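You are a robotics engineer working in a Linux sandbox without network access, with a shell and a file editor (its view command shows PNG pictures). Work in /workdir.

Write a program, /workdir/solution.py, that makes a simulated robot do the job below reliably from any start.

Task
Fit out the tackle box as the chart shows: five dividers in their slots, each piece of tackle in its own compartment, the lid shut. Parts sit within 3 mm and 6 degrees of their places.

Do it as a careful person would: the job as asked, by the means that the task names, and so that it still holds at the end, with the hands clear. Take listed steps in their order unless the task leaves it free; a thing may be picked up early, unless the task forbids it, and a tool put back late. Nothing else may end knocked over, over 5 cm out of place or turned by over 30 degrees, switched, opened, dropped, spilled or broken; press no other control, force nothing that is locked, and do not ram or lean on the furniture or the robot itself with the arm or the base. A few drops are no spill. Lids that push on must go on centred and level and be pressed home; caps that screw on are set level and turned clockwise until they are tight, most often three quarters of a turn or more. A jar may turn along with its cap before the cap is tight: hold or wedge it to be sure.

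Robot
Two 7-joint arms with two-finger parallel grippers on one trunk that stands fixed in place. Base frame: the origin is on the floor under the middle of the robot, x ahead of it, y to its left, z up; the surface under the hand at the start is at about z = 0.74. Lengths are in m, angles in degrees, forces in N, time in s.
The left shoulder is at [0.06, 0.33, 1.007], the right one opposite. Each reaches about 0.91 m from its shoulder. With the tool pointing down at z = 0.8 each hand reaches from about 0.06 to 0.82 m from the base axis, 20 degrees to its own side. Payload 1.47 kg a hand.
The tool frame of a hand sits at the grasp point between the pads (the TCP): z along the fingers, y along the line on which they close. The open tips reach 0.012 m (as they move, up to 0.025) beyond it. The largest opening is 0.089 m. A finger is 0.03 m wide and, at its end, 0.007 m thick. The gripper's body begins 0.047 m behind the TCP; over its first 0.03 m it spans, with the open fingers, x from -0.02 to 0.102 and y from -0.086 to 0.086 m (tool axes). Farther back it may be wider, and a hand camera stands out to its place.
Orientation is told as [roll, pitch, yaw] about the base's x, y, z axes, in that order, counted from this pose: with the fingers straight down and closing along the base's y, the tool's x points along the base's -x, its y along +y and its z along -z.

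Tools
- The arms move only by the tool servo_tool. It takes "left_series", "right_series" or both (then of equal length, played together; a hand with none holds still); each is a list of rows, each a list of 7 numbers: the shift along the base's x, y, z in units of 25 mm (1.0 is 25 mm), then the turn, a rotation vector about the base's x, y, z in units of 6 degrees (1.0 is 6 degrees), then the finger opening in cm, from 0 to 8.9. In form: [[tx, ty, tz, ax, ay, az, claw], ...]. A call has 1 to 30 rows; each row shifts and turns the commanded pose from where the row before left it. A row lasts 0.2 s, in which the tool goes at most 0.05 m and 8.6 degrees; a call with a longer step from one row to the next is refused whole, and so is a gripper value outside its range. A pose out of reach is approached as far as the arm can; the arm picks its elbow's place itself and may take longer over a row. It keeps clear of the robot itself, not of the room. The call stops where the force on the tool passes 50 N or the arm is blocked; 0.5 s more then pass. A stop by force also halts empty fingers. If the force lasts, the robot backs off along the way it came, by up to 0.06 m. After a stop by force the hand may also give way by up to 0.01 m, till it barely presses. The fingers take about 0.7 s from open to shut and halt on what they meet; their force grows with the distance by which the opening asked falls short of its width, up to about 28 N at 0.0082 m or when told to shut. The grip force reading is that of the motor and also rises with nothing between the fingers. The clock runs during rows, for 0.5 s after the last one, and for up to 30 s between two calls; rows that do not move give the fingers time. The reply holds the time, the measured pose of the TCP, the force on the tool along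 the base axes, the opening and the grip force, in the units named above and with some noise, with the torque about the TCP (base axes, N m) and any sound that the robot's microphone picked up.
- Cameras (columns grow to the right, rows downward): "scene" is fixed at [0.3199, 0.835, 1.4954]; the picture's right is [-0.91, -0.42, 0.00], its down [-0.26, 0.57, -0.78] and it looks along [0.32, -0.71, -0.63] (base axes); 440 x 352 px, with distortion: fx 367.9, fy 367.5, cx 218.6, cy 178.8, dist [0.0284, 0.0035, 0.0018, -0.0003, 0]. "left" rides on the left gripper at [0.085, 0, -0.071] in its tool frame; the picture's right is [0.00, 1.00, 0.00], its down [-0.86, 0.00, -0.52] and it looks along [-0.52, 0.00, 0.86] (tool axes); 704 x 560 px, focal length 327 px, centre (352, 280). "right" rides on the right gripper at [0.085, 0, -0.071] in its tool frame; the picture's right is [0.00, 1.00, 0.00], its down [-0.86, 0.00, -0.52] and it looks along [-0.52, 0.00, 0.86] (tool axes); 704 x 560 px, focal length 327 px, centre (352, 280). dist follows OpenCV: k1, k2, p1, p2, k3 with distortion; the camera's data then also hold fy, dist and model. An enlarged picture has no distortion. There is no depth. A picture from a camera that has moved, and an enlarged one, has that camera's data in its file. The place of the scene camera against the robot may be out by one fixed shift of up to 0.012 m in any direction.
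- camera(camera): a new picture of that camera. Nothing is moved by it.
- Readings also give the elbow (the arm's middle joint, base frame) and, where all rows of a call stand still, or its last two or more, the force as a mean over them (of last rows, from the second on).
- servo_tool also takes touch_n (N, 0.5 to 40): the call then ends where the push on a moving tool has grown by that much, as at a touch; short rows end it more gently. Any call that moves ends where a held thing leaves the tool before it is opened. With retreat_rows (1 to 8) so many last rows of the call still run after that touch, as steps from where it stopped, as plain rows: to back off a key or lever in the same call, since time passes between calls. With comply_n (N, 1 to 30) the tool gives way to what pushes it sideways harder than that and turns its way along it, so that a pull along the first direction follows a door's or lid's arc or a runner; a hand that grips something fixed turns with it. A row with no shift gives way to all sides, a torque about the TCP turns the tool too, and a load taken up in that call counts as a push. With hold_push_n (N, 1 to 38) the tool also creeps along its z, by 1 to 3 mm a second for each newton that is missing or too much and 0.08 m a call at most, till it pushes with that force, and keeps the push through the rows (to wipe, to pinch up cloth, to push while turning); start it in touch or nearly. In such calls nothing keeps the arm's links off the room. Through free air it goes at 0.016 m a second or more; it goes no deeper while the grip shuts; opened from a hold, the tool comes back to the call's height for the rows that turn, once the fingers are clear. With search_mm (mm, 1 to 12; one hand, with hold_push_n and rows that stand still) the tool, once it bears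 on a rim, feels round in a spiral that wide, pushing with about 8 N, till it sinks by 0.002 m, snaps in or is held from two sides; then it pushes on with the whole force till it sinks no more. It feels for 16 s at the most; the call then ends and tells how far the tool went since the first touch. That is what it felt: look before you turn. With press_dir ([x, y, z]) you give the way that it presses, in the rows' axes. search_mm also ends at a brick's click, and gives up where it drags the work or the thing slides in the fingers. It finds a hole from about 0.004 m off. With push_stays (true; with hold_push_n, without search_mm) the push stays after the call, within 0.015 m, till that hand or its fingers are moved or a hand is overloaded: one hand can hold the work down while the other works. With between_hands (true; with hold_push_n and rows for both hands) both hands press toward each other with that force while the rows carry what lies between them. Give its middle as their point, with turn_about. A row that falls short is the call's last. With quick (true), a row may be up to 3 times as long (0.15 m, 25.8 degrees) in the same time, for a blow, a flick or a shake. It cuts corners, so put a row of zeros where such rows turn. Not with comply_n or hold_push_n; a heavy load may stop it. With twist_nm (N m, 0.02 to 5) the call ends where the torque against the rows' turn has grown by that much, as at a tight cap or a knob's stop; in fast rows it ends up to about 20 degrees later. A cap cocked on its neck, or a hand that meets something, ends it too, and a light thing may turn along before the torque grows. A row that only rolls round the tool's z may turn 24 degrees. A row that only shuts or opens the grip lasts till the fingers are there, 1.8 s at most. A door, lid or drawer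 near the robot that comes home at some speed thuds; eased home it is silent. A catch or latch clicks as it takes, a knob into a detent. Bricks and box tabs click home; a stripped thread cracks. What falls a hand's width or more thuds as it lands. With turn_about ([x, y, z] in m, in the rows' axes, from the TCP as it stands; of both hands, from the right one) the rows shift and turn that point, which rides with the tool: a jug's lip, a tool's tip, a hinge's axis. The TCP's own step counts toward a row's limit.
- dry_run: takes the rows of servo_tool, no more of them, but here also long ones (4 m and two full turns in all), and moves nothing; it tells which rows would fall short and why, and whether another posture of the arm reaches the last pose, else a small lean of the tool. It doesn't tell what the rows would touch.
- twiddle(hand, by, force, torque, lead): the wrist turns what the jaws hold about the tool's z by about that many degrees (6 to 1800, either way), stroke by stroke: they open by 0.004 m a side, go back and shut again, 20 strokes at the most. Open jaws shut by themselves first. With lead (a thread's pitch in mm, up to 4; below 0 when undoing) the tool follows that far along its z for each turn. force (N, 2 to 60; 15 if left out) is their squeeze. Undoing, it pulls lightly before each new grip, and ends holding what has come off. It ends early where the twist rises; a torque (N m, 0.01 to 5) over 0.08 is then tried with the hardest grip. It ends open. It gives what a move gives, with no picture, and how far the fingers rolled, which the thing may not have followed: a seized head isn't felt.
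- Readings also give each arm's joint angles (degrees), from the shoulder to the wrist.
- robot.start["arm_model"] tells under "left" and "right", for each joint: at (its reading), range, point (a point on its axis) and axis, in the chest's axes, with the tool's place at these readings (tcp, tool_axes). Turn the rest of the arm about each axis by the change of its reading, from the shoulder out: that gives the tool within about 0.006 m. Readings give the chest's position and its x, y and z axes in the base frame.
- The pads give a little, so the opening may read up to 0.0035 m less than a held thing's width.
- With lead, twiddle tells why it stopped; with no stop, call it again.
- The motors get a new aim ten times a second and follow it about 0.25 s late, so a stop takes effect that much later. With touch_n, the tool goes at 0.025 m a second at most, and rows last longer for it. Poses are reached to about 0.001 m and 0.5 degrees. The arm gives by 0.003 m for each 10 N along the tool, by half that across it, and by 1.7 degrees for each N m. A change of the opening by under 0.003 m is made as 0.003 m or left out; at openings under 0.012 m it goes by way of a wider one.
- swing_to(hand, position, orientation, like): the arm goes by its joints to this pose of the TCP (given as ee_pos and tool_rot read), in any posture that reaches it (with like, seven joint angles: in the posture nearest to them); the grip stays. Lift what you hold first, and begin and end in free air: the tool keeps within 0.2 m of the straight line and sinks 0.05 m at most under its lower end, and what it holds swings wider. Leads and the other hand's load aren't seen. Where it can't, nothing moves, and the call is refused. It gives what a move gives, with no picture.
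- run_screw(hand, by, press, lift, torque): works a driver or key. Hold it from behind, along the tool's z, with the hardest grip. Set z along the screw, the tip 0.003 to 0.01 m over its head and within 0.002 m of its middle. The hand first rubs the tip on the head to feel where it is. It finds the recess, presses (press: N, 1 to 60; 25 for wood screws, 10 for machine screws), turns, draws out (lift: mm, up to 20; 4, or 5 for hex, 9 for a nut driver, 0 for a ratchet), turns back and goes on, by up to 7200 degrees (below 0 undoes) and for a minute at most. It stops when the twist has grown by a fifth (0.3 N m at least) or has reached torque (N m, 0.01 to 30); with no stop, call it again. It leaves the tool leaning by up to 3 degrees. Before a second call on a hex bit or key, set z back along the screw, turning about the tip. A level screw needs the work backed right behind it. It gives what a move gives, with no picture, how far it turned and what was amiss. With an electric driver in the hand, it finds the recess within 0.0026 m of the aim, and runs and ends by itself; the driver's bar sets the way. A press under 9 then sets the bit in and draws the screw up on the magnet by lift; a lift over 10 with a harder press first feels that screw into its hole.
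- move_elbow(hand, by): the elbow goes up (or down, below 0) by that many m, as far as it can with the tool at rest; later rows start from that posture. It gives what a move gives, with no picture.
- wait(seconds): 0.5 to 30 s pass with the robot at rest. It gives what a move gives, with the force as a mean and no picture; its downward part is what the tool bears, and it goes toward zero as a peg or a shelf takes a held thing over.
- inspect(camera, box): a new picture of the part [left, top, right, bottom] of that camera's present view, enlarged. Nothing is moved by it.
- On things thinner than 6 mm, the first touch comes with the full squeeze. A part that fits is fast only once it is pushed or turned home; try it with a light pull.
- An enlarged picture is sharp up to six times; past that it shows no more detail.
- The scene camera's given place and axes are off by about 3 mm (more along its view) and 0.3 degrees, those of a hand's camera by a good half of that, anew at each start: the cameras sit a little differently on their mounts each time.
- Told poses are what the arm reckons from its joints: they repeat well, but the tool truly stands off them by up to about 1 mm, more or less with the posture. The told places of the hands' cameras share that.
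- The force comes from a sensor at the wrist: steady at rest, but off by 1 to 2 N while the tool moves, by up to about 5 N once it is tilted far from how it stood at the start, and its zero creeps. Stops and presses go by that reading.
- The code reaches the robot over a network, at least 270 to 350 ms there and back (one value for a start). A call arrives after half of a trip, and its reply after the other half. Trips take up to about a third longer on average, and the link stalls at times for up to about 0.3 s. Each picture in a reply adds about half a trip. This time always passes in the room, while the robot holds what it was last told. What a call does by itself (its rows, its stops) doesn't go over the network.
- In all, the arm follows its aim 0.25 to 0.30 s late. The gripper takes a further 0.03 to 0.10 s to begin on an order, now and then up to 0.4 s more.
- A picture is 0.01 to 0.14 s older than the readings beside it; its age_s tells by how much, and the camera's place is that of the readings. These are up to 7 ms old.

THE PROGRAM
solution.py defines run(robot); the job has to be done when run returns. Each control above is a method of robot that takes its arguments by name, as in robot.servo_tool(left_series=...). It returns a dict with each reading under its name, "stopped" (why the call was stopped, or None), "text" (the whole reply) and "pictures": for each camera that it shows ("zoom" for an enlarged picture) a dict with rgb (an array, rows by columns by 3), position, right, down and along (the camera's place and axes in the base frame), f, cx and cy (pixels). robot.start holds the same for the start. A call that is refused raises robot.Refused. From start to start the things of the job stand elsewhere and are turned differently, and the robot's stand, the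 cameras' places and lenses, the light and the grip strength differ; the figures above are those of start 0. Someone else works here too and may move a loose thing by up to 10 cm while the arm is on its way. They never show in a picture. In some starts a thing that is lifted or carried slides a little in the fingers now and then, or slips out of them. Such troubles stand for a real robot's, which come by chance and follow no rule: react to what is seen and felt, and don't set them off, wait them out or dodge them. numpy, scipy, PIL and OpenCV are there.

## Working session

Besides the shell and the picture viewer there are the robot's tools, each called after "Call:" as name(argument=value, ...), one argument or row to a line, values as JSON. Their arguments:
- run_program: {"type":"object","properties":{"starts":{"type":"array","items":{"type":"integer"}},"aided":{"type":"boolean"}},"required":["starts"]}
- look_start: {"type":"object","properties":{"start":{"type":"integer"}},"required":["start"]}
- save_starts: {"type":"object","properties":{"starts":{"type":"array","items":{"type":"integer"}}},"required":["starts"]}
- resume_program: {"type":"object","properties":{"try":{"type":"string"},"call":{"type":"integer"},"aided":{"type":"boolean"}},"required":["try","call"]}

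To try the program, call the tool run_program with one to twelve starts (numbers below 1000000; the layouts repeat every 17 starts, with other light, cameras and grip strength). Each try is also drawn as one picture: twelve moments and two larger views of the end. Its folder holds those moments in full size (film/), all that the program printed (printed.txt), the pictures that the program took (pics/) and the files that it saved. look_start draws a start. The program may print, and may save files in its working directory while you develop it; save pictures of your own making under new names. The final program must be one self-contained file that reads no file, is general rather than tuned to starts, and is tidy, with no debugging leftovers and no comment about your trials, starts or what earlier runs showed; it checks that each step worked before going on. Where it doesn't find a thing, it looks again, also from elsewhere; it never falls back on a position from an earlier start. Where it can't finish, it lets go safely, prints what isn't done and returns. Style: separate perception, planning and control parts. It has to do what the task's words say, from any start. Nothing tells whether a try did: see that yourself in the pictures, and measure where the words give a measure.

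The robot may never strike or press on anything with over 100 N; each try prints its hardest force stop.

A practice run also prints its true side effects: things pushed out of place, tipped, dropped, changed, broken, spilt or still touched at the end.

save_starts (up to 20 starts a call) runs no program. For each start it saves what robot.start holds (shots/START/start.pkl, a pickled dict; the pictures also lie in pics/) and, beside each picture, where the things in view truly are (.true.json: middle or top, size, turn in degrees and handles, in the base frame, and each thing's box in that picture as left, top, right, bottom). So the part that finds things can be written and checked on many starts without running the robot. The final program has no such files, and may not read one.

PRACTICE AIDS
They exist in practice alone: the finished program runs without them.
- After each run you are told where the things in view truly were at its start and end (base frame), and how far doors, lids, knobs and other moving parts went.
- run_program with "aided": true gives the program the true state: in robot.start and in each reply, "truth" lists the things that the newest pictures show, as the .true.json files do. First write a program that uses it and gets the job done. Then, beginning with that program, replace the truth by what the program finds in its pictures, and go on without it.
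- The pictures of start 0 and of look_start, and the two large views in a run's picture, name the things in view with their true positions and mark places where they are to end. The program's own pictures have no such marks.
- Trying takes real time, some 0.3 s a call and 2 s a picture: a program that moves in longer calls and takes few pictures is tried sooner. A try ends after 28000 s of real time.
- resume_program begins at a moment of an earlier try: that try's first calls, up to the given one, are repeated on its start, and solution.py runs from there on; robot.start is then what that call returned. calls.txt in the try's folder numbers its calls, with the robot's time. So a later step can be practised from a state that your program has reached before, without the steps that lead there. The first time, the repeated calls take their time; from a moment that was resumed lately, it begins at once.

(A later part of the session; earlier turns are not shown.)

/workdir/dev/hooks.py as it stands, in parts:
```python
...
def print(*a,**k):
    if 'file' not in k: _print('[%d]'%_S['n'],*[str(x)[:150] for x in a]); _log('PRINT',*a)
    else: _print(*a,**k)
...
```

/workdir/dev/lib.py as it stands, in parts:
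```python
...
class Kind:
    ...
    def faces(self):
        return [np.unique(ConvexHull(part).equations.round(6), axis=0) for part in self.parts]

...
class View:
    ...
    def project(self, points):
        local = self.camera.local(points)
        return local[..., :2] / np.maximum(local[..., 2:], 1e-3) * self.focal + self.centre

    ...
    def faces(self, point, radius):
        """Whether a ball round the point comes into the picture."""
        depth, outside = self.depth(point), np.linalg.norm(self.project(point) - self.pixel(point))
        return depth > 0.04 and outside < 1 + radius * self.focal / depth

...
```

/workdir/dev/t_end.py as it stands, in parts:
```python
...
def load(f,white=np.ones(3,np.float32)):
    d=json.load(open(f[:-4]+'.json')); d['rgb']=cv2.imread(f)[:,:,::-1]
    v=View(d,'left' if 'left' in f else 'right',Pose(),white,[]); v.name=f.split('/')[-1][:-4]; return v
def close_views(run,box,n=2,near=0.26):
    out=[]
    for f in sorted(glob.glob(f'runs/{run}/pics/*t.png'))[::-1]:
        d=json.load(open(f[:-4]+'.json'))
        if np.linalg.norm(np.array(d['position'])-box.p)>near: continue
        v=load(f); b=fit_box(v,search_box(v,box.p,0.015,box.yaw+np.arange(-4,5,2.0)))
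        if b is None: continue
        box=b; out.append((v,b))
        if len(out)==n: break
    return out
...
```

View /tmp/v2.png

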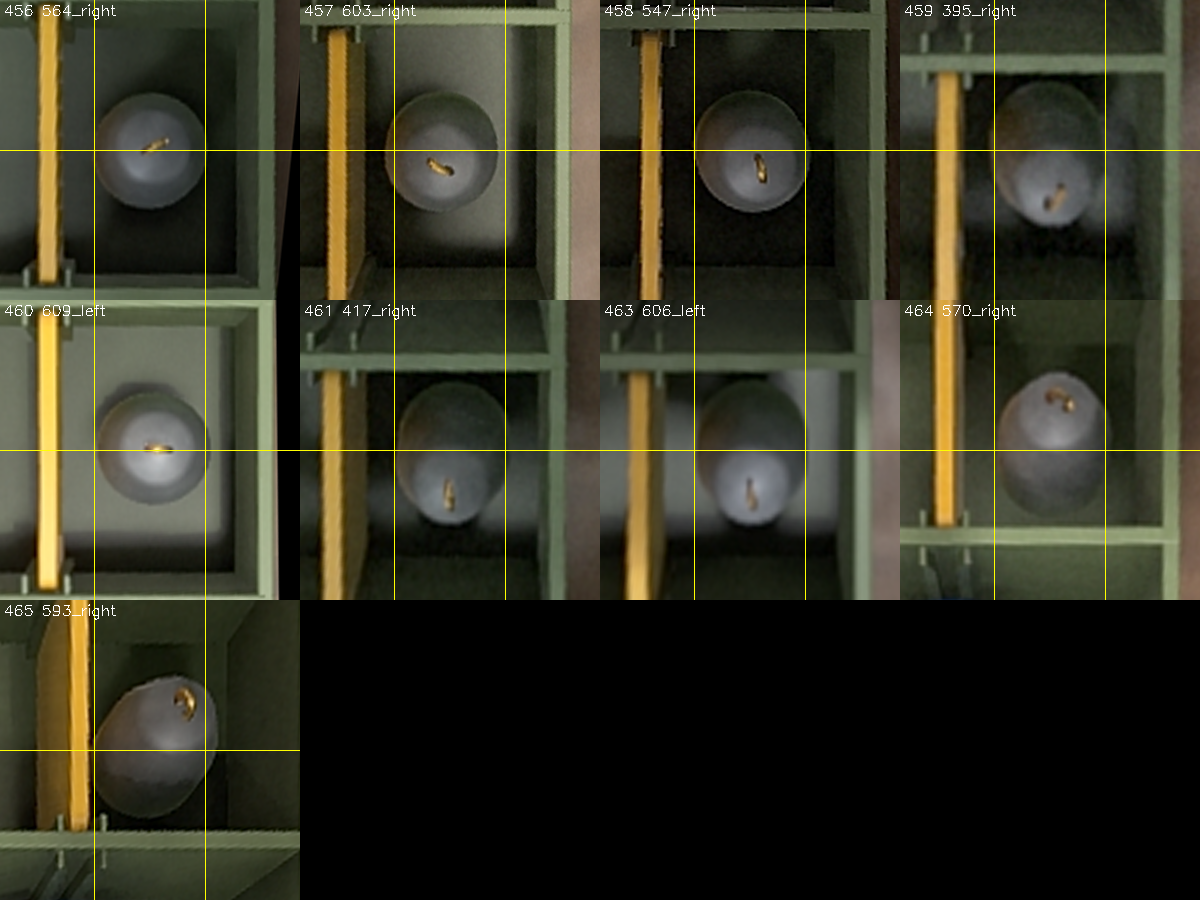

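View /workdir/runs/059_start462/film.png

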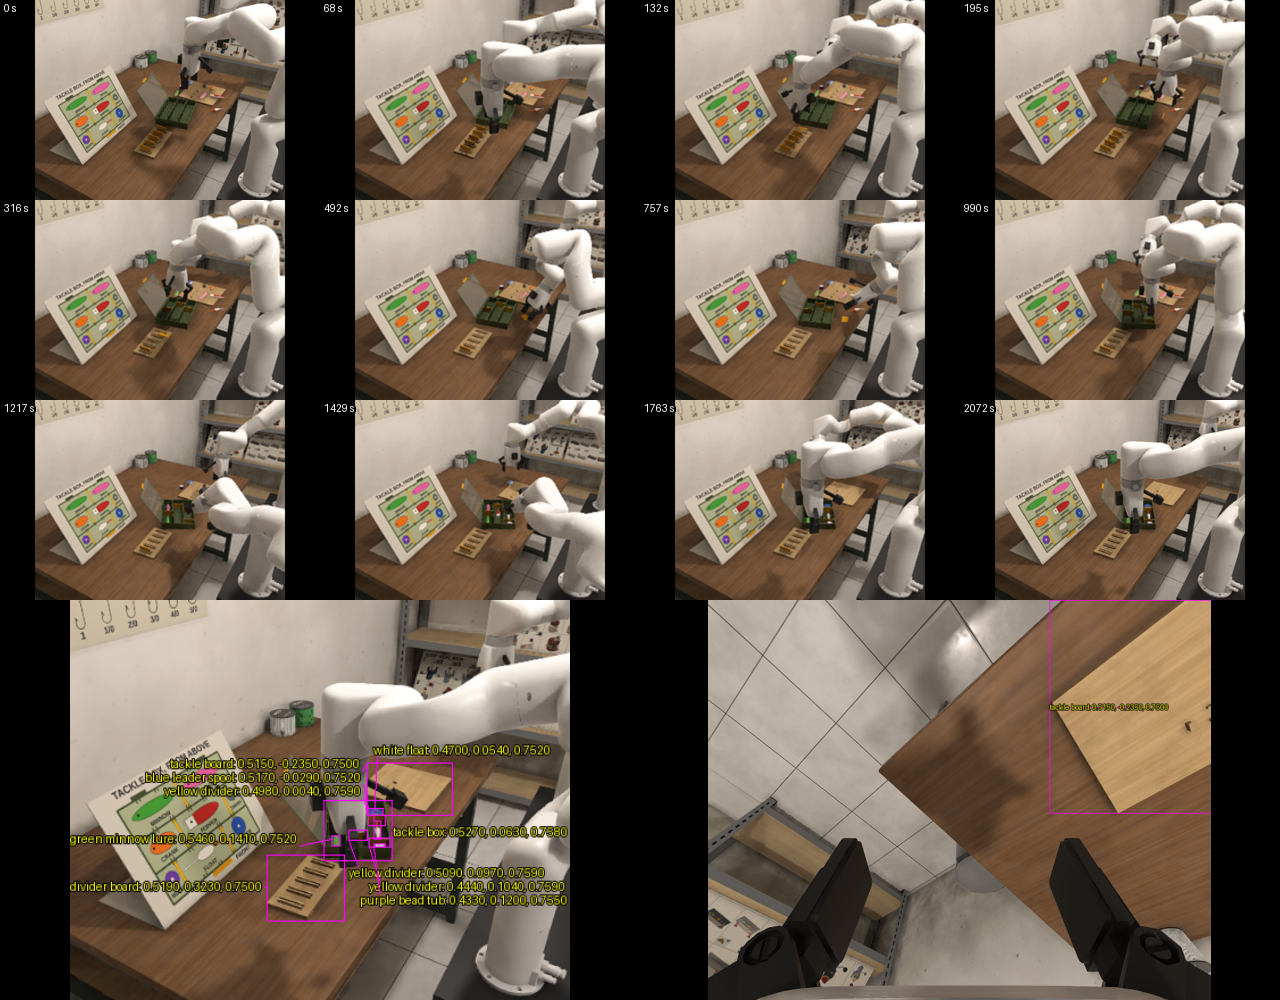

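```bash
cd /workdir; cat > /tmp/p462.py <<'EOF'
import sys; sys.path.insert(0,'/workdir/dev')
from t_end import *
run='059_start462'
fs=sorted(glob.glob(f'runs/{run}/pics/*.png'),key=lambda f:int(f.split('/')[-1].split('_')[0]))
for f in fs:
    n=int(f.split('/')[-1].split('_')[0])
    if int(sys.argv[1])<=n<=int(sys.argv[2]):
        d=json.load(open(f[:-4]+'.json')); print(f.split('/')[-1],np.round(d['position'],3),d.get('t'))
EOF
python3 /tmp/p462.py 690 800; cat runs/059_start462/pics/7*_right.json | head -c 600; awk '$2>1230 && $2<1400 {printf "%s:%s:%s ", $1,$2,substr($4,1,3)}' runs/059_start462/calls.txt | fold -w 200; sed -n '1504,1532p;2026,2207p' solution.py
```

```text
693_right.png [0.456 0.052 0.923] None
696_right.png [ 0.425 -0.083  0.927] None
699_right.png [ 0.352 -0.157  0.931] None
702_right.png [ 0.475 -0.156  0.931] None
706_right.png [ 0.465 -0.205  0.914] None
713_left.png [0.27  0.303 0.925] None
715_left.png [0.27  0.303 0.925] None
716_right.png [0.512 0.092 0.888] None
717_zoom.png [0.27  0.303 0.925] None
723_right.png [0.478 0.11  0.923] None
724_zoom.png [0.478 0.11  0.922] None
727_right.png [0.599 0.108 0.923] None
728_zoom.png [0.599 0.108 0.923] None
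731_right.png [ 0.592 -0.245  0.932] None
734_right.png [ 0.471 -0.249  0.926] None
737_right.png [ 0.461 -0.261  0.919] None
745_left.png [0.27  0.303 0.925] None
747_left.png [0.27  0.303 0.925] None
748_right.png [ 0.616 -0.094  0.891] None
749_zoom.png [0.27  0.303 0.925] None
756_right.png [ 0.634 -0.08   0.926] None
759_right.png [0.628 0.042 0.928] None
762_right.png [ 0.716 -0.165  0.921] None
765_right.png [ 0.718 -0.286  0.926] None
768_right.png [ 0.74  -0.228  0.918] None
777_left.png [0.294 0.407 1.072] None
778_right.png [0.476 0.047 0.904] None
779_zoom.png [0.294 0.406 1.072] None
787_left.png [0.374 0.063 0.925] None
788_zoom.png [0.374 0.063 0.925] None
791_left.png [0.493 0.065 0.926] None
792_zoom.png [0.493 0.064 0.926] None
795_right.png [ 0.307 -0.039  0.93 ] None
798_right.png [ 0.428 -0.032  0.93 ] None
{"position": [0.4752, -0.1558, 0.9309], "right": [0.709, -0.7052, -0.0001], "down": [-0.6038, -0.6072, 0.5163], "along": [-0.3642, -0.366, -0.8564], "f": 326.9, "cx": 352.0, "cy": 280.0, "age_s": 0.085}{"position": [0.4648, -0.2054, 0.9145], "right": [0.2205, -0.9754, -0.0017], "down": [-0.8347, -0.1896, 0.5171], "along": [-0.5047, -0.1126, -0.8559], "f": 326.9, "cx": 352.0, "cy": 280.0, "age_s": 0.098}{"position": [0.5121, 0.0919, 0.8876], "right": [0.8719, 0.4898, 0.0016], "down": [0.4185, -0.7466, 0.5172], "along": [0.2545, -0.4502, -0.8559], "f": 326.9, "cx": 352.0, "cy": 280.0, "age_s": 0656:1230.1:ser 657:1234.0:ser 658:1234.4:cam 659:1236.0:ser 660:1236.3:cam 661:1236.9:cam 662:1237.4:ins 663:1240.8:ser 664:1242.5:ser 665:1244.4:ser 666:1244.7:dry 667:1246.4:ser 668:1246.8:cam 669:1
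247.5:ins 670:1248.0:dry 671:1251.7:ser 672:1252.0:cam 673:1252.9:ins 674:1254.0:dry 675:1256.7:ser 676:1257.0:cam 677:1257.9:dry 678:1261.4:ser 679:1261.7:cam 680:1263.8:dry 681:1265.3:ser 682:1265.7
:cam 683:1267.2:ser 684:1269.5:ser 685:1271.5:ser 686:1272.8:ser 687:1274.9:ser 688:1281.7:ser 689:1282.0:cam 690:1283.6:ser 691:1283.9:cam 692:1284.5:cam 693:1285.0:ins 694:1288.1:ser 695:1289.8:ser 
696:1291.6:ser 697:1293.5:ser 698:1293.9:dry 699:1295.3:ser 700:1295.7:cam 701:1297.0:dry 702:1300.5:ser 703:1300.9:cam 704:1303.9:dry 705:1306.8:ser 706:1307.1:cam 707:1307.9:dry 708:1311.2:ser 709:1
311.6:cam 710:1313.8:dry 711:1316.9:ser 712:1317.2:cam 713:1318.8:ser 714:1321.1:ser 715:1323.2:ser 716:1324.7:ser 717:1326.8:ser 718:1333.7:ser 719:1337.4:ser 720:1340.5:ser 721:1340.9:cam 722:1342.0
:cam 723:1342.5:ins 724:1345.4:ser 725:1347.1:ser 726:1349.0:ser 727:1355.5:ser 728:1355.9:dry 729:1358.8:ser 730:1359.2:cam 731:1360.1:ins 732:1360.6:dry 733:1364.1:ser 734:1364.5:cam 735:1365.6:ins 
736:1366.3:dry 737:1370.0:ser 738:1370.3:cam 739:1371.1:dry 740:1375.4:ser 741:1375.8:cam 742:1377.1:dry 743:1377.5:dry 744:1384.4:ser 745:1385.7:ser 746:1386.0:dry 747:1387.3:ser 748:1387.6:cam 749:1
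389.2:ser 750:1391.5:ser 751:1393.5:ser 752:1395.1:ser 753:1397.2:ser 
def plan_route(reach, start, yaw, goal, gap, obstacles, load):
    """Poses to pass through to a goal, with the hand and its load clear of the obstacles; None if there are none."""
    def room(pose):
        free = hand_clearance(pose, gap, obstacles, 0.02)
        return free if load is None else clearance(load.points(pose), obstacles, free)

    def routes():
        yield [goal]
        for height, drawn_in in product((0.8, 0.85, 0.9, 0.98), (0.02, 0.1, 0.2)):
            height = max(height, min(start.p[2], goal.p[2]))
            yield [*(reach.within(pose.at_height(max(pose.p[2], height)), drawn_in) for pose in (start, goal)), goal]

    if room(goal) < 0:
        return None
    wanted, best = min(room(start), room(goal)) - 0.003, (0.0, None)
    for route in routes():
        least = np.inf
        for pose in reach.sweep(start, yaw, route, 0.02, 12.0):
            least = min(least, room(pose), 0.02 + reach.spare(pose))
            if least < min(best[0], wanted):
                break
        if least >= wanted:
            return route
        if least > best[0]:
            best = (least, route)
    return best[1]


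class Hand:
    """One arm with its gripper and camera."""

    def __init__(self, rig, side):
        self.rig, self.side = rig, side
        self.sign = 1 if side == "left" else -1
        self.reach = Reach.of(rig.readings, side)
        self.first_picture = rig.readings["pictures"].get(side) or self.picture()
        self.white = np.ones(3, np.float32)
        self.mount_error = Pose()
        self.asked_gap = WIDE_OPEN
        self.load = None

    def reading(self, name):
        return self.rig.readings[f"{self.side}_{name}"]

    @property
    def other(self):
        return self.rig.right if self is self.rig.left else self.rig.left

    @property
    def pose(self):
        angles = Rotation.from_euler("xyz", self.reading("tool_rot"), degrees=True)
        return Pose(np.array(self.reading("ee_pos"), float), angles.as_matrix() @ FINGERS_DOWN)

    @property
    def gap(self):
        return float(self.reading("finger_gap"))

    @property
    def blocks(self):
        return hand_blocks(self.pose, self.gap)

    @property
    def wound_yaw(self):
        """The tool's yaw, counted on through full turns as the last joint counts it."""
        expected = heading(self.pose.p - self.reading("elbow")) + self.sign * (180 + self.reading("joint angles")[6])
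        return expected + wrap(lean_and_yaw(self.pose.R)[1] - expected)

    def picture(self):
        return self.rig.call("camera", camera=self.side)["pictures"][self.side]

    def look(self, at=None, zoom=1.0):
        """A new view; with a zoom, of the part of the picture round a point."""
        if at is None:
            picture = self.picture()
        else:
            size = np.array(self.first_picture["rgb"].shape[1::-1])
            local = (self.pose @ CAMERA).local(at)
            middle = local[:2] / local[2] * self.first_picture["f"] + size / 2
            corner = np.clip(middle - size / zoom / 2, 0, size - size / zoom)
            box = [int(value) for value in (*corner, *(corner + size / zoom))]
            picture = self.rig.call("inspect", camera=self.side, box=box)["pictures"]["zoom"]
        return View(picture, self.side, self.mount_error, self.white, self.blocks + self.other.blocks)

    def rows(self, poses, gaps):
        return [[*map(float, (end.p - start.p) / ROW_SHIFT), *map(float, turn_vector(end.R @ start.R.T) / ROW_TURN),
                 100 * float(min(gap, WIDE_OPEN))] for start, end, gap in zip([self.pose, *poses], poses, gaps)]

    def play(self, poses, gaps, **options):
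        """Goes through the poses, one a row; gives why it was stopped, or None.

        Each further call begins with the last pose of the one before, which makes up for any lag.
        """
        for first in range(0, max(len(poses) - 1, 1), MAX_ROWS - 1):
            rows = self.rows(poses[first:first + MAX_ROWS], gaps[first:first + MAX_ROWS])
            self.asked_gap = rows[-1][-1] / 100
            reply = self.rig.call("servo_tool", **{f"{self.side}_series": rows}, **options)
            if reply["stopped"] or self.pose.apart(poses[first + len(rows) - 1])[0] > 0.008:
                return reply["stopped"] or "the arm fell short"
        return None

    def move(self, *goals, gap=None, step=0.04, **options):
        poses = self.reach.sweep(self.pose, self.wound_yaw, goals, step, min(7.5, step * 400))
        return self.play(poses, [self.asked_gap if gap is None else gap] * len(poses), **options)

    def grip(self, gap):
        self.play([self.pose], [gap])

    def can_reach(self, *goals):
        poses = self.reach.sweep(self.pose, self.wound_yaw, goals, 0.3, 60.0)
        reply = self.rig.call("dry_run", **{f"{self.side}_series": self.rows(poses, [self.asked_gap] * len(poses))})
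        return "fall short" not in reply["text"]

    def holds(self, width):
        """Whether the shut fingers have stopped on a thing of about that width."""
        return max(0.6 * width - 0.002, 0.0012) < self.gap < width + 0.006

    def check_load(self):
        if self.load is not None and not self.holds(self.load.width):
            raise Setback(f"the {self.load.kind.name} slipped out")


class Mover:
    """Takes the hands from place to place round what stands on the table."""

    def __init__(self, rig, scene):
        self.rig, self.scene = rig, scene

    def route(self, hand, goal, gap):
        obstacles = self.scene.obstacles() + [block.grown(0.015) for block in hand.other.blocks]
        return plan_route(hand.reach, hand.pose, hand.wound_yaw, goal, max(gap, hand.gap), obstacles, hand.load)

    def travel(self, hand, goal, gap=None):
        """Takes a hand to a goal; if it doesn't get there, again with its partner parked, then from a new posture."""
        gap = hand.asked_gap if gap is None else gap
        self.make_room(hand, goal)
        for number in range(3):
            route = self.route(hand, goal, gap)
            stopped = hand.move(*route, gap=gap) if route else "it has no free way"
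            hand.check_load()
            shift, angle = hand.pose.apart(goal)
            if shift < 0.004 and angle < 3:
                return
            if number == 0 and hand.other.load is None:
                self.park(hand.other)
            elif number == 1 and route:
                self.park(hand, afresh=True)
        raise Setback(f"the {hand.side} hand didn't arrive: {stopped}")

    def travel_to_any(self, hand, goals, gap):
        """Goes to the first of the goals that the arm can reach, and gives its number."""
        for afresh, (number, goal) in product((False, True), enumerate(goals)):
            if afresh and number == 0:
                self.park(hand, afresh)
            self.make_room(hand, goal)
            route = self.route(hand, goal, gap)
            if route and hand.can_reach(*route):
                self.travel(hand, goal, gap)
                return number
        raise Setback(f"the {hand.side} hand can't get where it should")

    @staticmethod
    def is_in_the_way(other, hand, goal):
        """Whether the other hand, at a pose, would hinder a hand at its goal."""
        return (hand.sign * (other.p[1] - goal.p[1]) > -0.08
                or hand_clearance(goal, WIDE_OPEN, hand_blocks(other, WIDE_OPEN), 0.06) < 0.05)

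    def make_room(self, hand, goal):
        if hand.other.load is None and self.is_in_the_way(hand.other.pose, hand, goal):
            self.park(hand.other)

    @staticmethod
    def home(hand):
        return tool_pose([0.36, 0.46 * hand.sign, 1.0], 40 * hand.sign)

    def is_parked(self, hand):
        return hand.pose.apart(self.home(hand))[0] < 0.02

    def park(self, hand, afresh=False):
        """Takes a hand to its side of the robot; afresh, or if its joints don't let it get there, in a new posture."""
        home = self.home(hand)
        if not self.is_parked(hand):
            hand.move(*(self.route(hand, home, hand.asked_gap) or [hand.pose.raised(0.1), home]))
        if not self.is_parked(hand):
            hand.move(hand.pose.at_height(max(hand.pose.p[2], home.p[2])))
        if (afresh or not self.is_parked(hand)) and hand.pose.p[2] > home.p[2] - 0.1:
            self.rig.call("swing_to", hand=hand.side, position=home.p.tolist(), like=HOME_JOINTS,
                          orientation=[0.0, 0.0, float(lean_and_yaw(home.R)[1])])

    def unwind(self, hand):
        """Brings the elbow back over the arm's line, from which it drifts until the shoulder's joint is at its end."""
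        if abs(hand.reading("joint angles")[2]) > 55:
            self.park(hand, afresh=True)

    def is_posted(self, hand, bearings):
        return any(hand.pose.apart(post)[0] < 0.04 for post in watch_posts(self.scene.box, hand.sign, bearings))

    def post(self, hand, bearings):
        """Brings a hand to where its camera watches the box."""
        if not self.is_posted(hand, bearings):
            self.travel_to_any(hand, watch_posts(self.scene.box, hand.sign, bearings), WIDE_OPEN)

    def stand_by(self, hand, goal, bearings):
        """Has the other hand watch the box, or park if it would hinder this hand's way to a goal there."""
        posts = watch_posts(self.scene.box, hand.other.sign, bearings)
        if posts and not self.is_in_the_way(posts[0], hand, goal):
            self.post(hand.other, bearings)
        else:
            self.park(hand.other)
```

```bash
cd /workdir; cat > /tmp/mont.py <<'EOF'
import sys,glob,cv2,numpy as np
run,lo,hi=sys.argv[1],int(sys.argv[2]),int(sys.argv[3]); cols=int(sys.argv[4]) if len(sys.argv)>4 else 4
fs=sorted(glob.glob(f'/workdir/runs/{run}/pics/*.png'),key=lambda f:int(f.split('/')[-1].split('_')[0]))
tiles=[]
for f in fs:
    if lo<=int(f.split('/')[-1].split('_')[0])<=hi:
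        im=cv2.resize(cv2.imread(f),(440,350),interpolation=cv2.INTER_AREA); cv2.putText(im,f.split('/')[-1],(3,15),0,0.5,(0,255,255),1); tiles.append(im)
tiles=tiles[:16]
while len(tiles)%cols: tiles.append(tiles[0]*0)
cv2.imwrite('/tmp/v2.png',np.vstack([np.hstack(tiles[i:i+cols]) for i in range(0,len(tiles),cols)]))
EOF
python3 /tmp/p462.py 630 700;  python3 /tmp/mont.py 059_start462 655 700; awk '$1>=596 && $1<660 {printf "%s:%s:%s ", $1,$2,substr($4,1,3)}' runs/059_start462/calls.txt | fold -w 200
```

```text
636_right.png [ 0.493 -0.14   0.916] None
643_left.png [0.271 0.303 0.925] None
645_left.png [0.271 0.303 0.925] None
646_right.png [0.572 0.074 0.888] None
647_zoom.png [0.27  0.303 0.925] None
653_right.png [0.518 0.043 0.922] None
654_zoom.png [0.518 0.043 0.922] None
657_right.png [0.69  0.046 0.922] None
658_zoom.png [0.69  0.046 0.923] None
661_right.png [0.517 0.064 0.915] None
670_right.png [0.519 0.039 0.922] None
671_zoom.png [0.519 0.039 0.922] None
674_right.png [0.689 0.042 0.921] None
675_zoom.png [0.689 0.042 0.921] None
678_right.png [ 0.563 -0.306  0.93 ] None
681_right.png [ 0.48  -0.219  0.93 ] None
684_right.png [ 0.478 -0.24   0.915] None
693_right.png [0.456 0.052 0.923] None
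696_right.png [ 0.425 -0.083  0.927] None
699_right.png [ 0.352 -0.157  0.931] None
596:1132.0:ser 597:1133.8:ser 598:1134.2:dry 599:1137.2:ser 600:1137.5:cam 601:1138.3:ins 602:1138.9:dry 603:1145.6:ser 604:1145.9:cam 605:1146.7:ins 606:1147.7:dry 607:1154.1:ser 608:1154.4:cam 609:1
156.1:ser 610:1158.2:ser 611:1160.7:ser 612:1162.3:ser 613:1164.2:ser 614:1164.5:dry 615:1166.2:ser 616:1166.5:cam 617:1167.3:ins 618:1168.0:dry 619:1174.5:ser 620:1174.8:cam 621:1175.7:ins 622:1176.8
:dry 623:1179.7:ser 624:1180.0:cam 625:1180.8:dry 626:1184.3:ser 627:1184.6:cam 628:1186.8:dry 629:1188.5:ser 630:1188.8:cam 631:1190.4:ser 632:1192.7:ser 633:1195.0:ser 634:1196.5:ser 635:1198.5:ser 
636:1201.0:ser 637:1201.4:dry 638:1202.9:ser 639:1203.2:cam 640:1204.0:dry 641:1207.5:ser 642:1207.8:cam 643:1209.8:dry 644:1211.9:ser 645:1212.3:cam 646:1213.0:dry 647:1216.5:ser 648:1216.9:cam 649:1
218.1:dry 650:1220.1:ser 651:1220.4:cam 652:1222.0:ser 653:1224.3:ser 654:1226.5:ser 655:1228.0:ser 656:1230.1:ser 657:1234.0:ser 658:1234.4:cam 659:1236.0:ser 
```

View /tmp/v2.png

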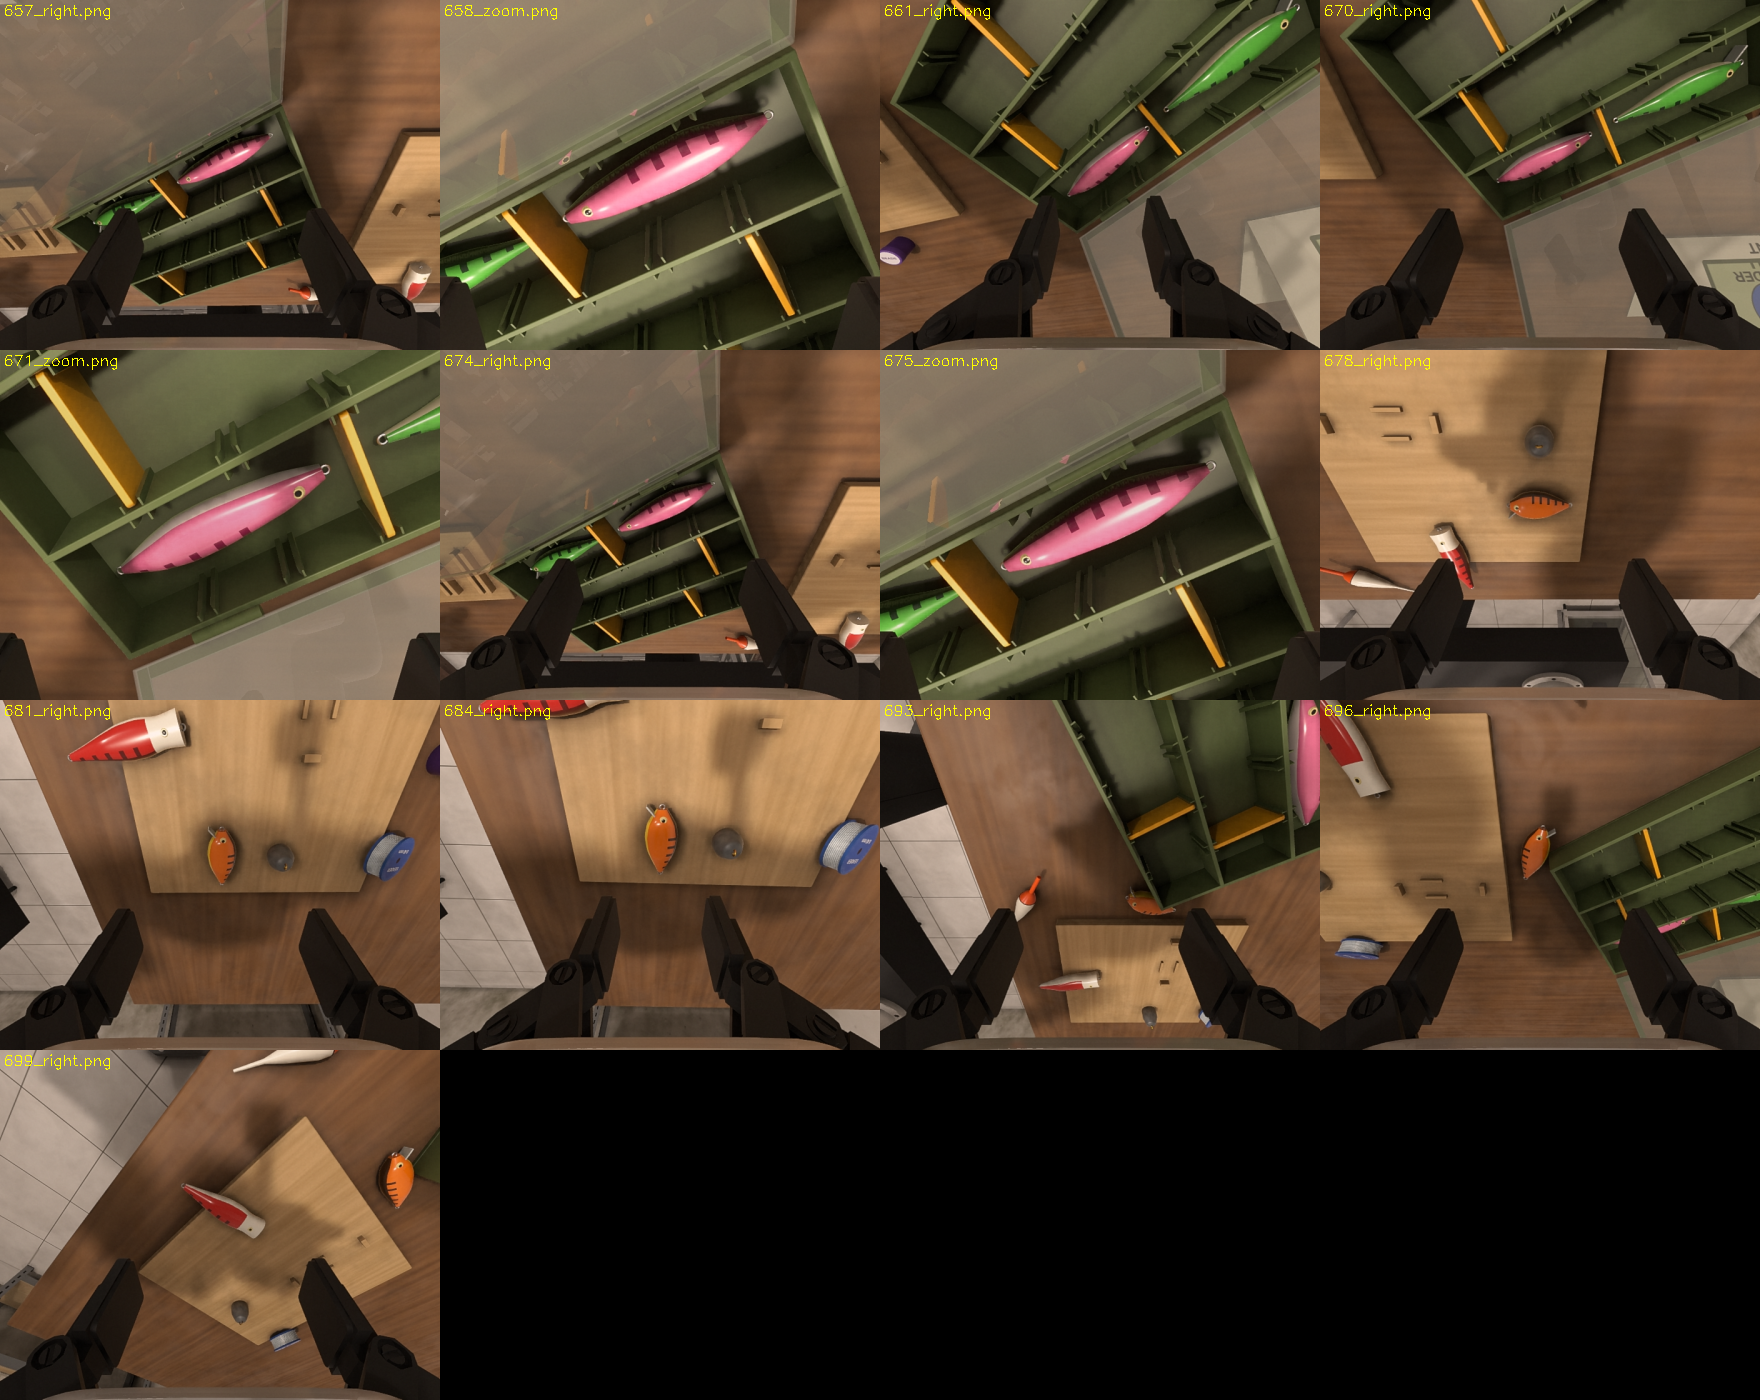

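```bash
cd /workdir; cat > /tmp/p462b.py <<'EOF'
import sys; sys.path.insert(0,'/workdir/dev')
from t_end import *
run='059_start462'; tgt=np.array([0.50,-0.085,0.748]); tiles=[]
fs=sorted(glob.glob(f'runs/{run}/pics/*t.png'),key=lambda f:int(f.split('/')[-1].split('_')[0]))
for f in fs:
    n=int(f.split('/')[-1].split('_')[0])
    if not 690<=n<=960: continue
    v=load(f)
    if not v.faces(tgt,0): continue
    xs=np.arange(0.13,-0.19,-0.0016); ys=np.arange(0.1,-0.1,-0.0016)
    P=np.stack(np.meshgrid(xs,ys,[0],indexing='ij'),-1)[:,:,0]+tgt
    uv=v.project(P.reshape(-1,3)).reshape(len(xs),len(ys),2).astype(np.float32)
    im=cv2.remap((v.rgb[:,:,::-1]*255).astype(np.uint8),uv[...,0],uv[...,1],cv2.INTER_CUBIC); cv2.putText(im,v.name,(3,15),0,0.45,(0,255,255),1); tiles.append(im)
print(len(tiles))
while len(tiles)%14: tiles.append(tiles[0]*0)
cv2.imwrite('/tmp/v2.png',np.vstack([np.hstack(tiles[i:i+14]) for i in range(0,len(tiles),14)]))
EOF
python3 /tmp/p462b.py
```

```text
45
```

View /tmp/v2.png

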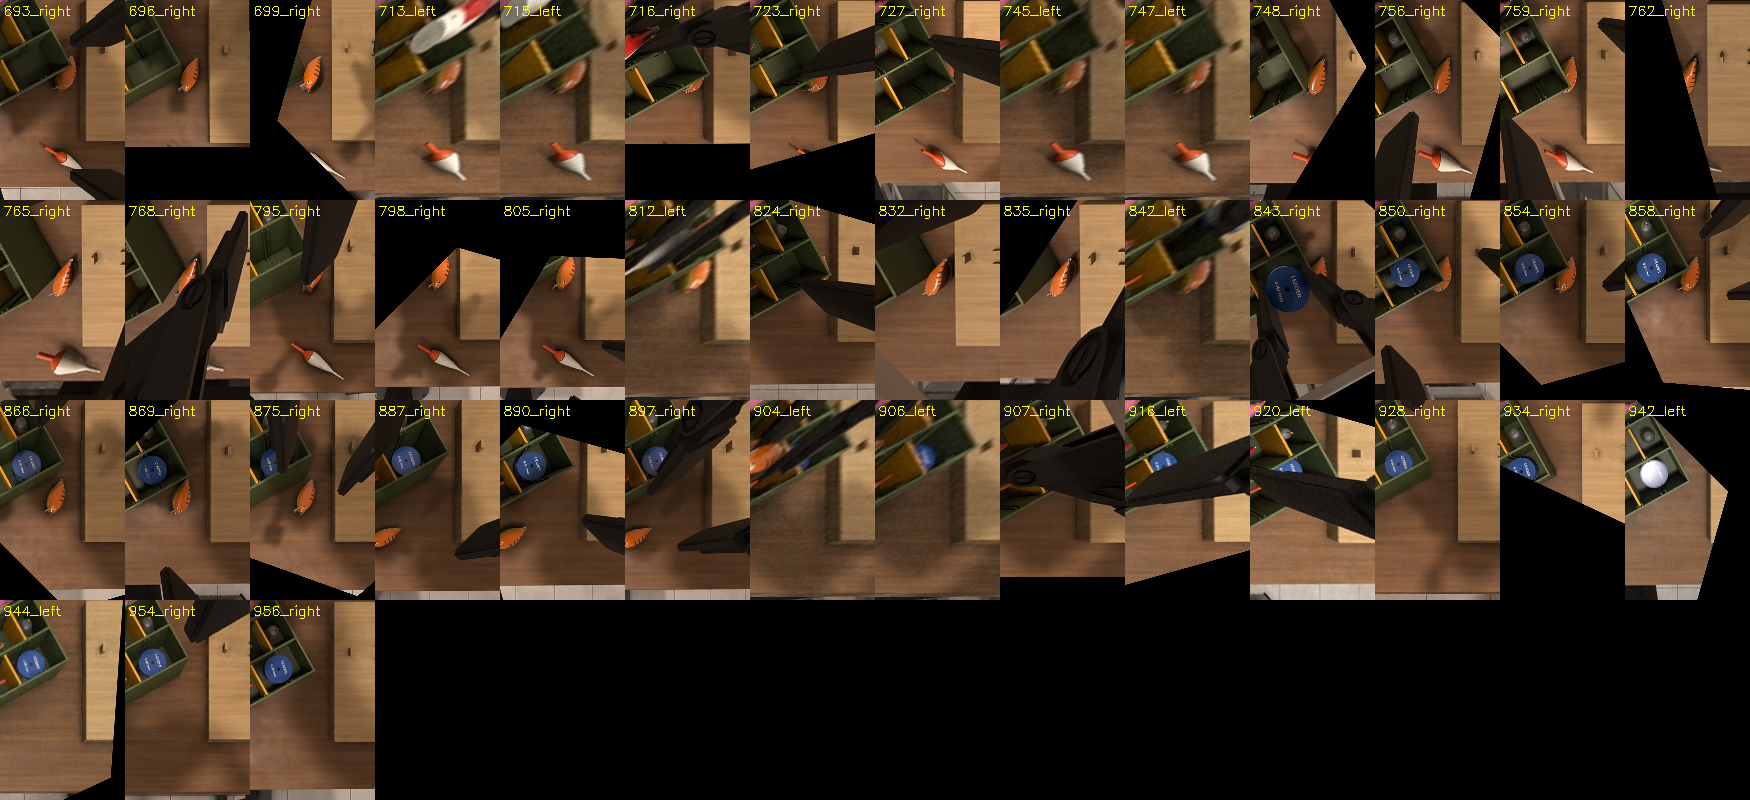

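```bash
cd /workdir; python3 /tmp/p462.py 885 945; python3 /tmp/mont.py 059_start462 897 944; awk '$1>=835 && $1<900 {printf "%s:%s:%s ", $1,$2,substr($4,1,3)}' runs/059_start462/calls.txt | fold -w 200
```

```text
887_right.png [0.35  0.06  0.919] None
890_right.png [0.472 0.06  0.918] None
897_right.png [0.38  0.057 0.902] None
904_left.png [0.272 0.305 0.926] None
906_left.png [0.272 0.304 0.926] None
907_right.png [0.46  0.185 0.888] None
908_zoom.png [0.272 0.304 0.926] None
916_left.png [0.43  0.194 0.922] None
920_left.png [0.55  0.193 0.923] None
923_left.png [0.55  0.071 0.923] None
926_left.png [0.428 0.071 0.923] None
928_right.png [ 0.284 -0.105  1.071] None
930_right.png [ 0.282 -0.363  1.071] None
932_right.png [ 0.523 -0.364  1.07 ] None
934_right.png [ 0.503 -0.165  1.072] None
936_right.png [ 0.519 -0.268  1.046] None
939_left.png [0.466 0.005 0.967] None
942_left.png [0.587 0.005 0.967] None
944_left.png [0.282 0.106 1.072] None
835:1551.2:ser 836:1551.5:dry 837:1554.4:ser 838:1554.7:cam 839:1556.4:ser 840:1558.6:ser 841:1560.7:ser 842:1562.2:ser 843:1564.3:ser 844:1565.8:ser 845:1566.1:cam 846:1567.8:ser 847:1568.1:cam 848:1
568.7:cam 849:1569.3:ins 850:1572.3:ser 851:1573.7:ser 852:1575.0:ser 853:1576.8:ser 854:1581.0:ser 855:1581.3:dry 856:1584.5:ser 857:1584.8:cam 858:1585.3:dry 859:1588.8:ser 860:1589.2:cam 861:1589.8
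:dry 862:1594.1:ser 863:1594.4:cam 864:1595.0:dry 865:1598.5:ser 866:1598.8:cam 867:1602.4:ser 868:1602.7:cam 869:1606.0:ser 870:1606.3:cam 871:1608.9:ser 872:1609.2:cam 873:1611.5:ser 874:1611.9:cam 
875:1614.0:ser 876:1614.3:cam 877:1621.6:dry 878:1623.1:ser 879:1623.4:cam 880:1624.0:dry 881:1627.5:ser 882:1627.8:cam 883:1632.0:ser 884:1632.3:cam 885:1635.6:ser 886:1635.9:cam 887:1638.3:ser 888:1
638.6:cam 889:1640.8:ser 890:1641.2:cam 891:1643.4:ser 892:1643.7:cam 893:1655.0:ser 894:1655.3:cam 895:1658.3:ser 896:1658.7:cam 897:1662.1:ser 898:1662.5:cam 899:1666.6:ser 
```

View /tmp/v2.png

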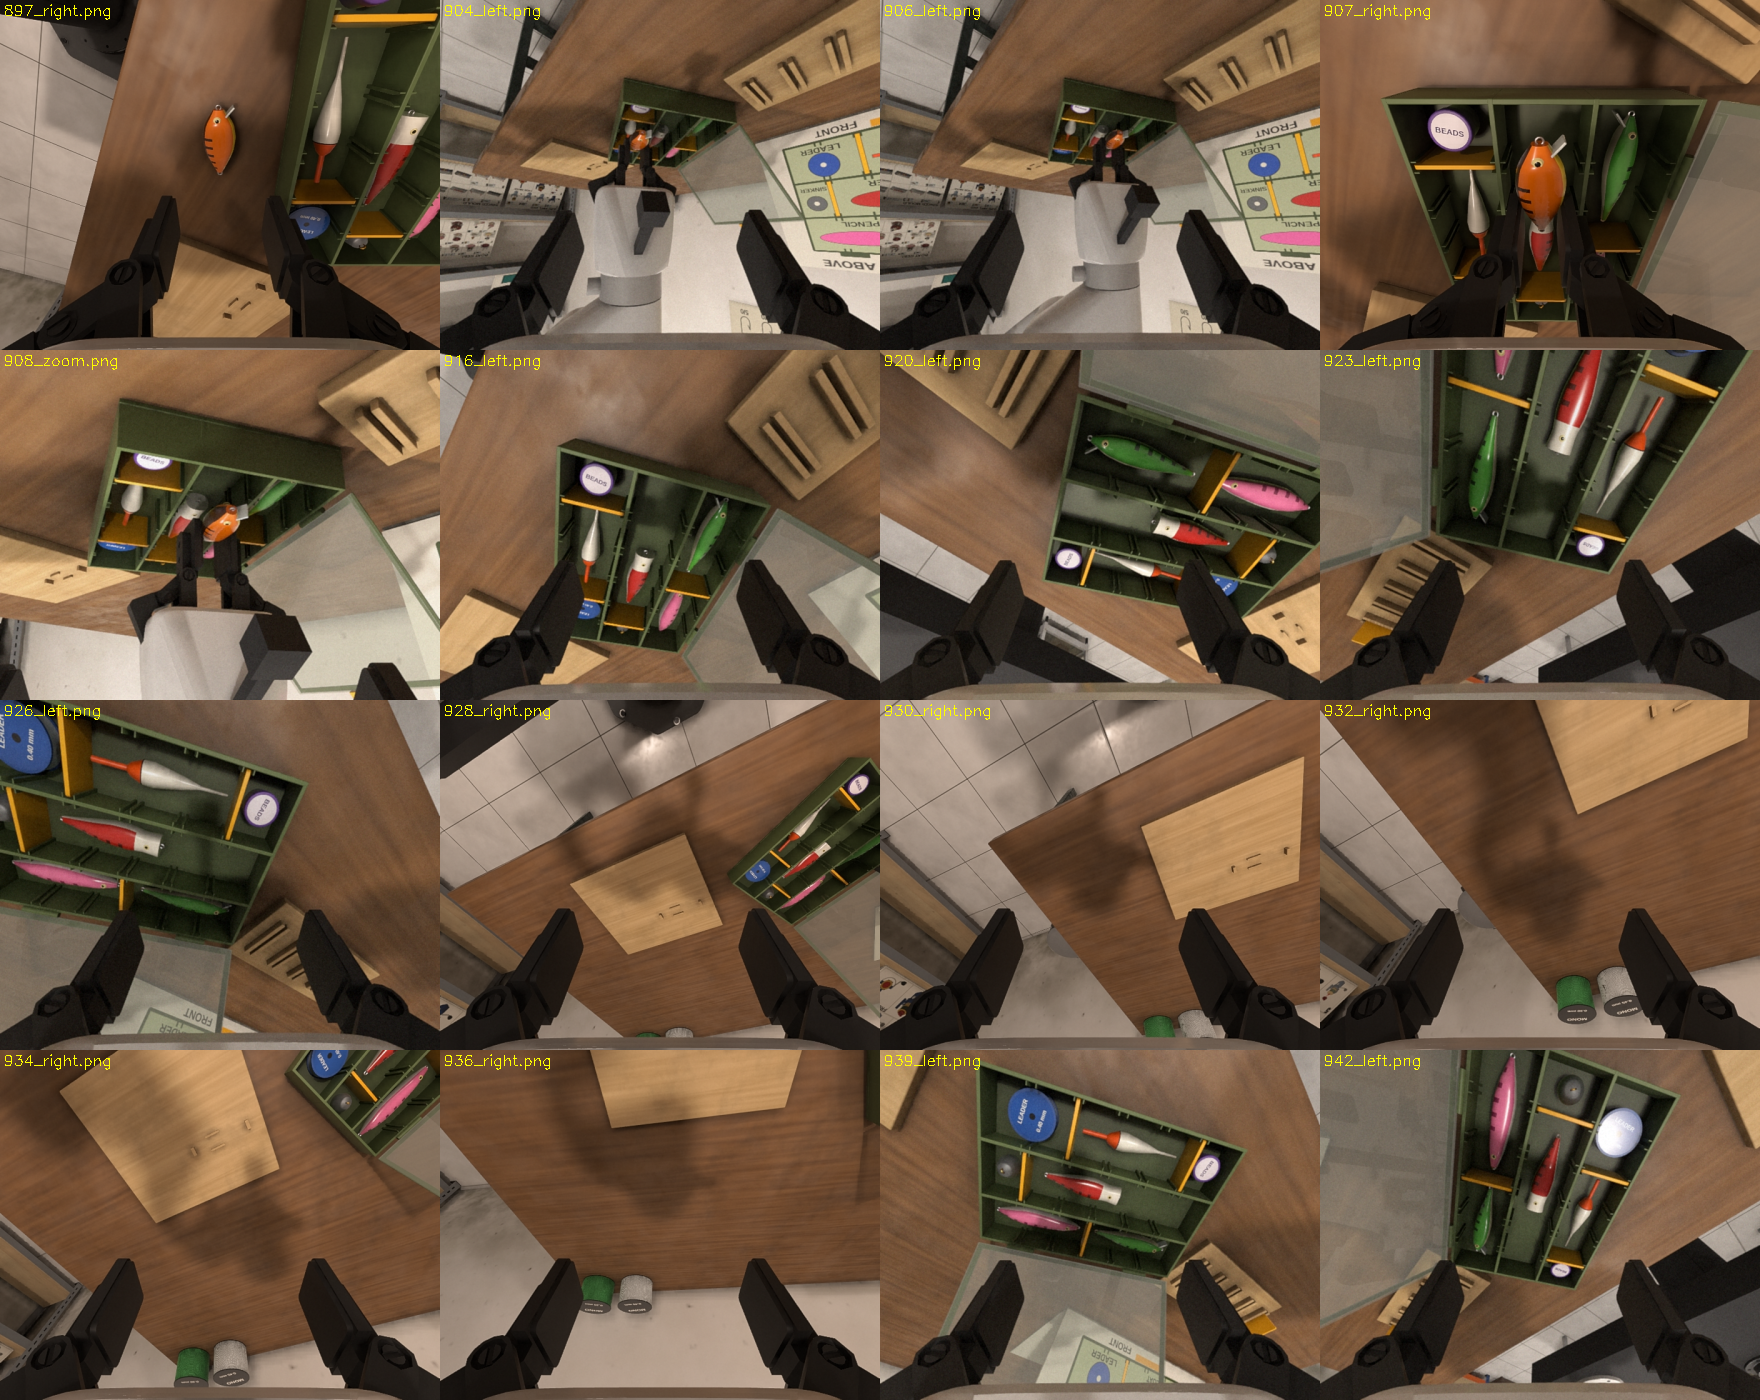

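```bash
cd /workdir; cat > solution.py <<'EOF'
def run(robot):
    print(robot.start["text"])
    for camera in ("right", "left"):
        robot.camera(camera=camera)
EOF
```

```text
(no output)
```

Call:
resume_program(
  try="059_start462",
  call=853,
)

```text
start 462: the program ran to its end; ended at 1578 s after 2 calls; force stops 0; side effects: kit crank is still touched; picture: runs/060_start462/film.png
truly, at the start (base frame, m): tackle box middle [0.54, 0.051, 0.758], turned -77.0 degrees; yellow divider middle [0.514, 0.399, 0.767], turned -85.0 degrees; yellow divider middle [0.518, 0.359, 0.767], turned -85.0 degrees; yellow divider middle [0.521, 0.319, 0.767], turned -85.0 degrees; yellow divider middle [0.524, 0.279, 0.767], turned -85.0 degrees; yellow divider middle [0.528, 0.239, 0.767], turned -85.0 degrees; green minnow lure middle [0.646, -0.149, 0.748], turned -78.0 degrees; pink pencil lure middle [0.49, -0.185, 0.76], turned -90.0 degrees; orange crank lure middle [0.48, -0.304, 0.76], turned -90.0 degrees; red popper lure middle [0.414, -0.217, 0.76], turned -168.0 degrees; bell sinker middle [0.533, -0.305, 0.763], turned -90.0 degrees; purple bead tub middle [0.655, -0.228, 0.751], turned 74.0 degrees; white float middle [0.372, -0.096, 0.748], turned 59.0 degrees; blue leader spool middle [0.633, -0.306, 0.757], turned 167.0 degrees; tackle box lid middle [0.671, 0.08, 0.847], turned to 125.0 degrees (shut 0.0, open 125.0); divider board middle [0.521, 0.319, 0.75], turned -85.0 degrees
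truly, at the end (base frame, m): tackle box middle [0.528, 0.063, 0.758], turned -61.0 degrees; yellow divider middle [0.513, 0.404, 0.768], turned -86.0 degrees; yellow divider middle [0.445, 0.104, 0.759], turned 119.0 degrees; yellow divider middle [0.576, 0.089, 0.759], turned 119.0 degrees; yellow divider middle [0.499, 0.004, 0.759], turned -61.0 degrees; yellow divider middle [0.565, -0.003, 0.759], turned -61.0 degrees; green minnow lure middle [0.547, 0.141, 0.752], turned -63.0 degrees; pink pencil lure middle [0.603, 0.038, 0.752], turned -61.0 degrees; orange crank lure middle [0.49, 0.132, 0.807], turned -58.0 degrees; red popper lure middle [0.536, 0.049, 0.752], turned -63.0 degrees; bell sinker middle [0.575, -0.021, 0.755], turned 57.0 degrees; purple bead tub middle [0.434, 0.12, 0.755], turned 18.0 degrees; white float middle [0.471, 0.054, 0.752], turned -61.0 degrees; blue leader spool middle [0.518, -0.029, 0.752], turned -162.0 degrees; tackle box lid middle [0.646, 0.128, 0.847], turned to 125.0 degrees (shut 0.0, open 125.0); divider board middle [0.519, 0.322, 0.75], turned -86.0 degrees
truly, parts that move: tackle box lid turns from 0 (shut) to 125 (open) degrees: 125 at the start, 125 to 125 on the way, 125 at the end
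t: 1576.8
left_ee_pos: [0.3535, 0.2283, 0.9337]
left_tool_rot: [0.0, -43.7, -43.0]
left_ft_force: [-0.2, -0.4, -0.4]
left_ft_torque: [0.01, -0.05, 0.06]
left_finger_gap: 0.0888
left_grip_force: 0.1
left_joint angles: [41.4, -76.5, -61.0, 179.1, -57.7, 33.3, 175.6]
left_elbow: [-0.1191, 0.5491, 1.1001]
right_ee_pos: [0.5009, 0.113, 0.8348]
right_tool_rot: [-0.1, 0.6, -60.5]
right_ft_force: [-0.6, 0.7, -0.2]
right_ft_torque: [-0.12, -0.11, 0.01]
right_finger_gap: 0.0208
right_grip_force: 11.8
right_joint angles: [42.3, 37.8, 3.4, 85.8, -1.8, 56.4, -73.5]
right_elbow: [0.221, -0.179, 1.2061]
right joints allow a turn about the tool's z of: [270.0, -120.0]
chest position: [-0.0001, 0.0001, 1.007]
chest axes: [[1.0, 0.0, 0.0], [0.0, 1.0, 0.0], [0.0, 0.0, 1.0]]
```

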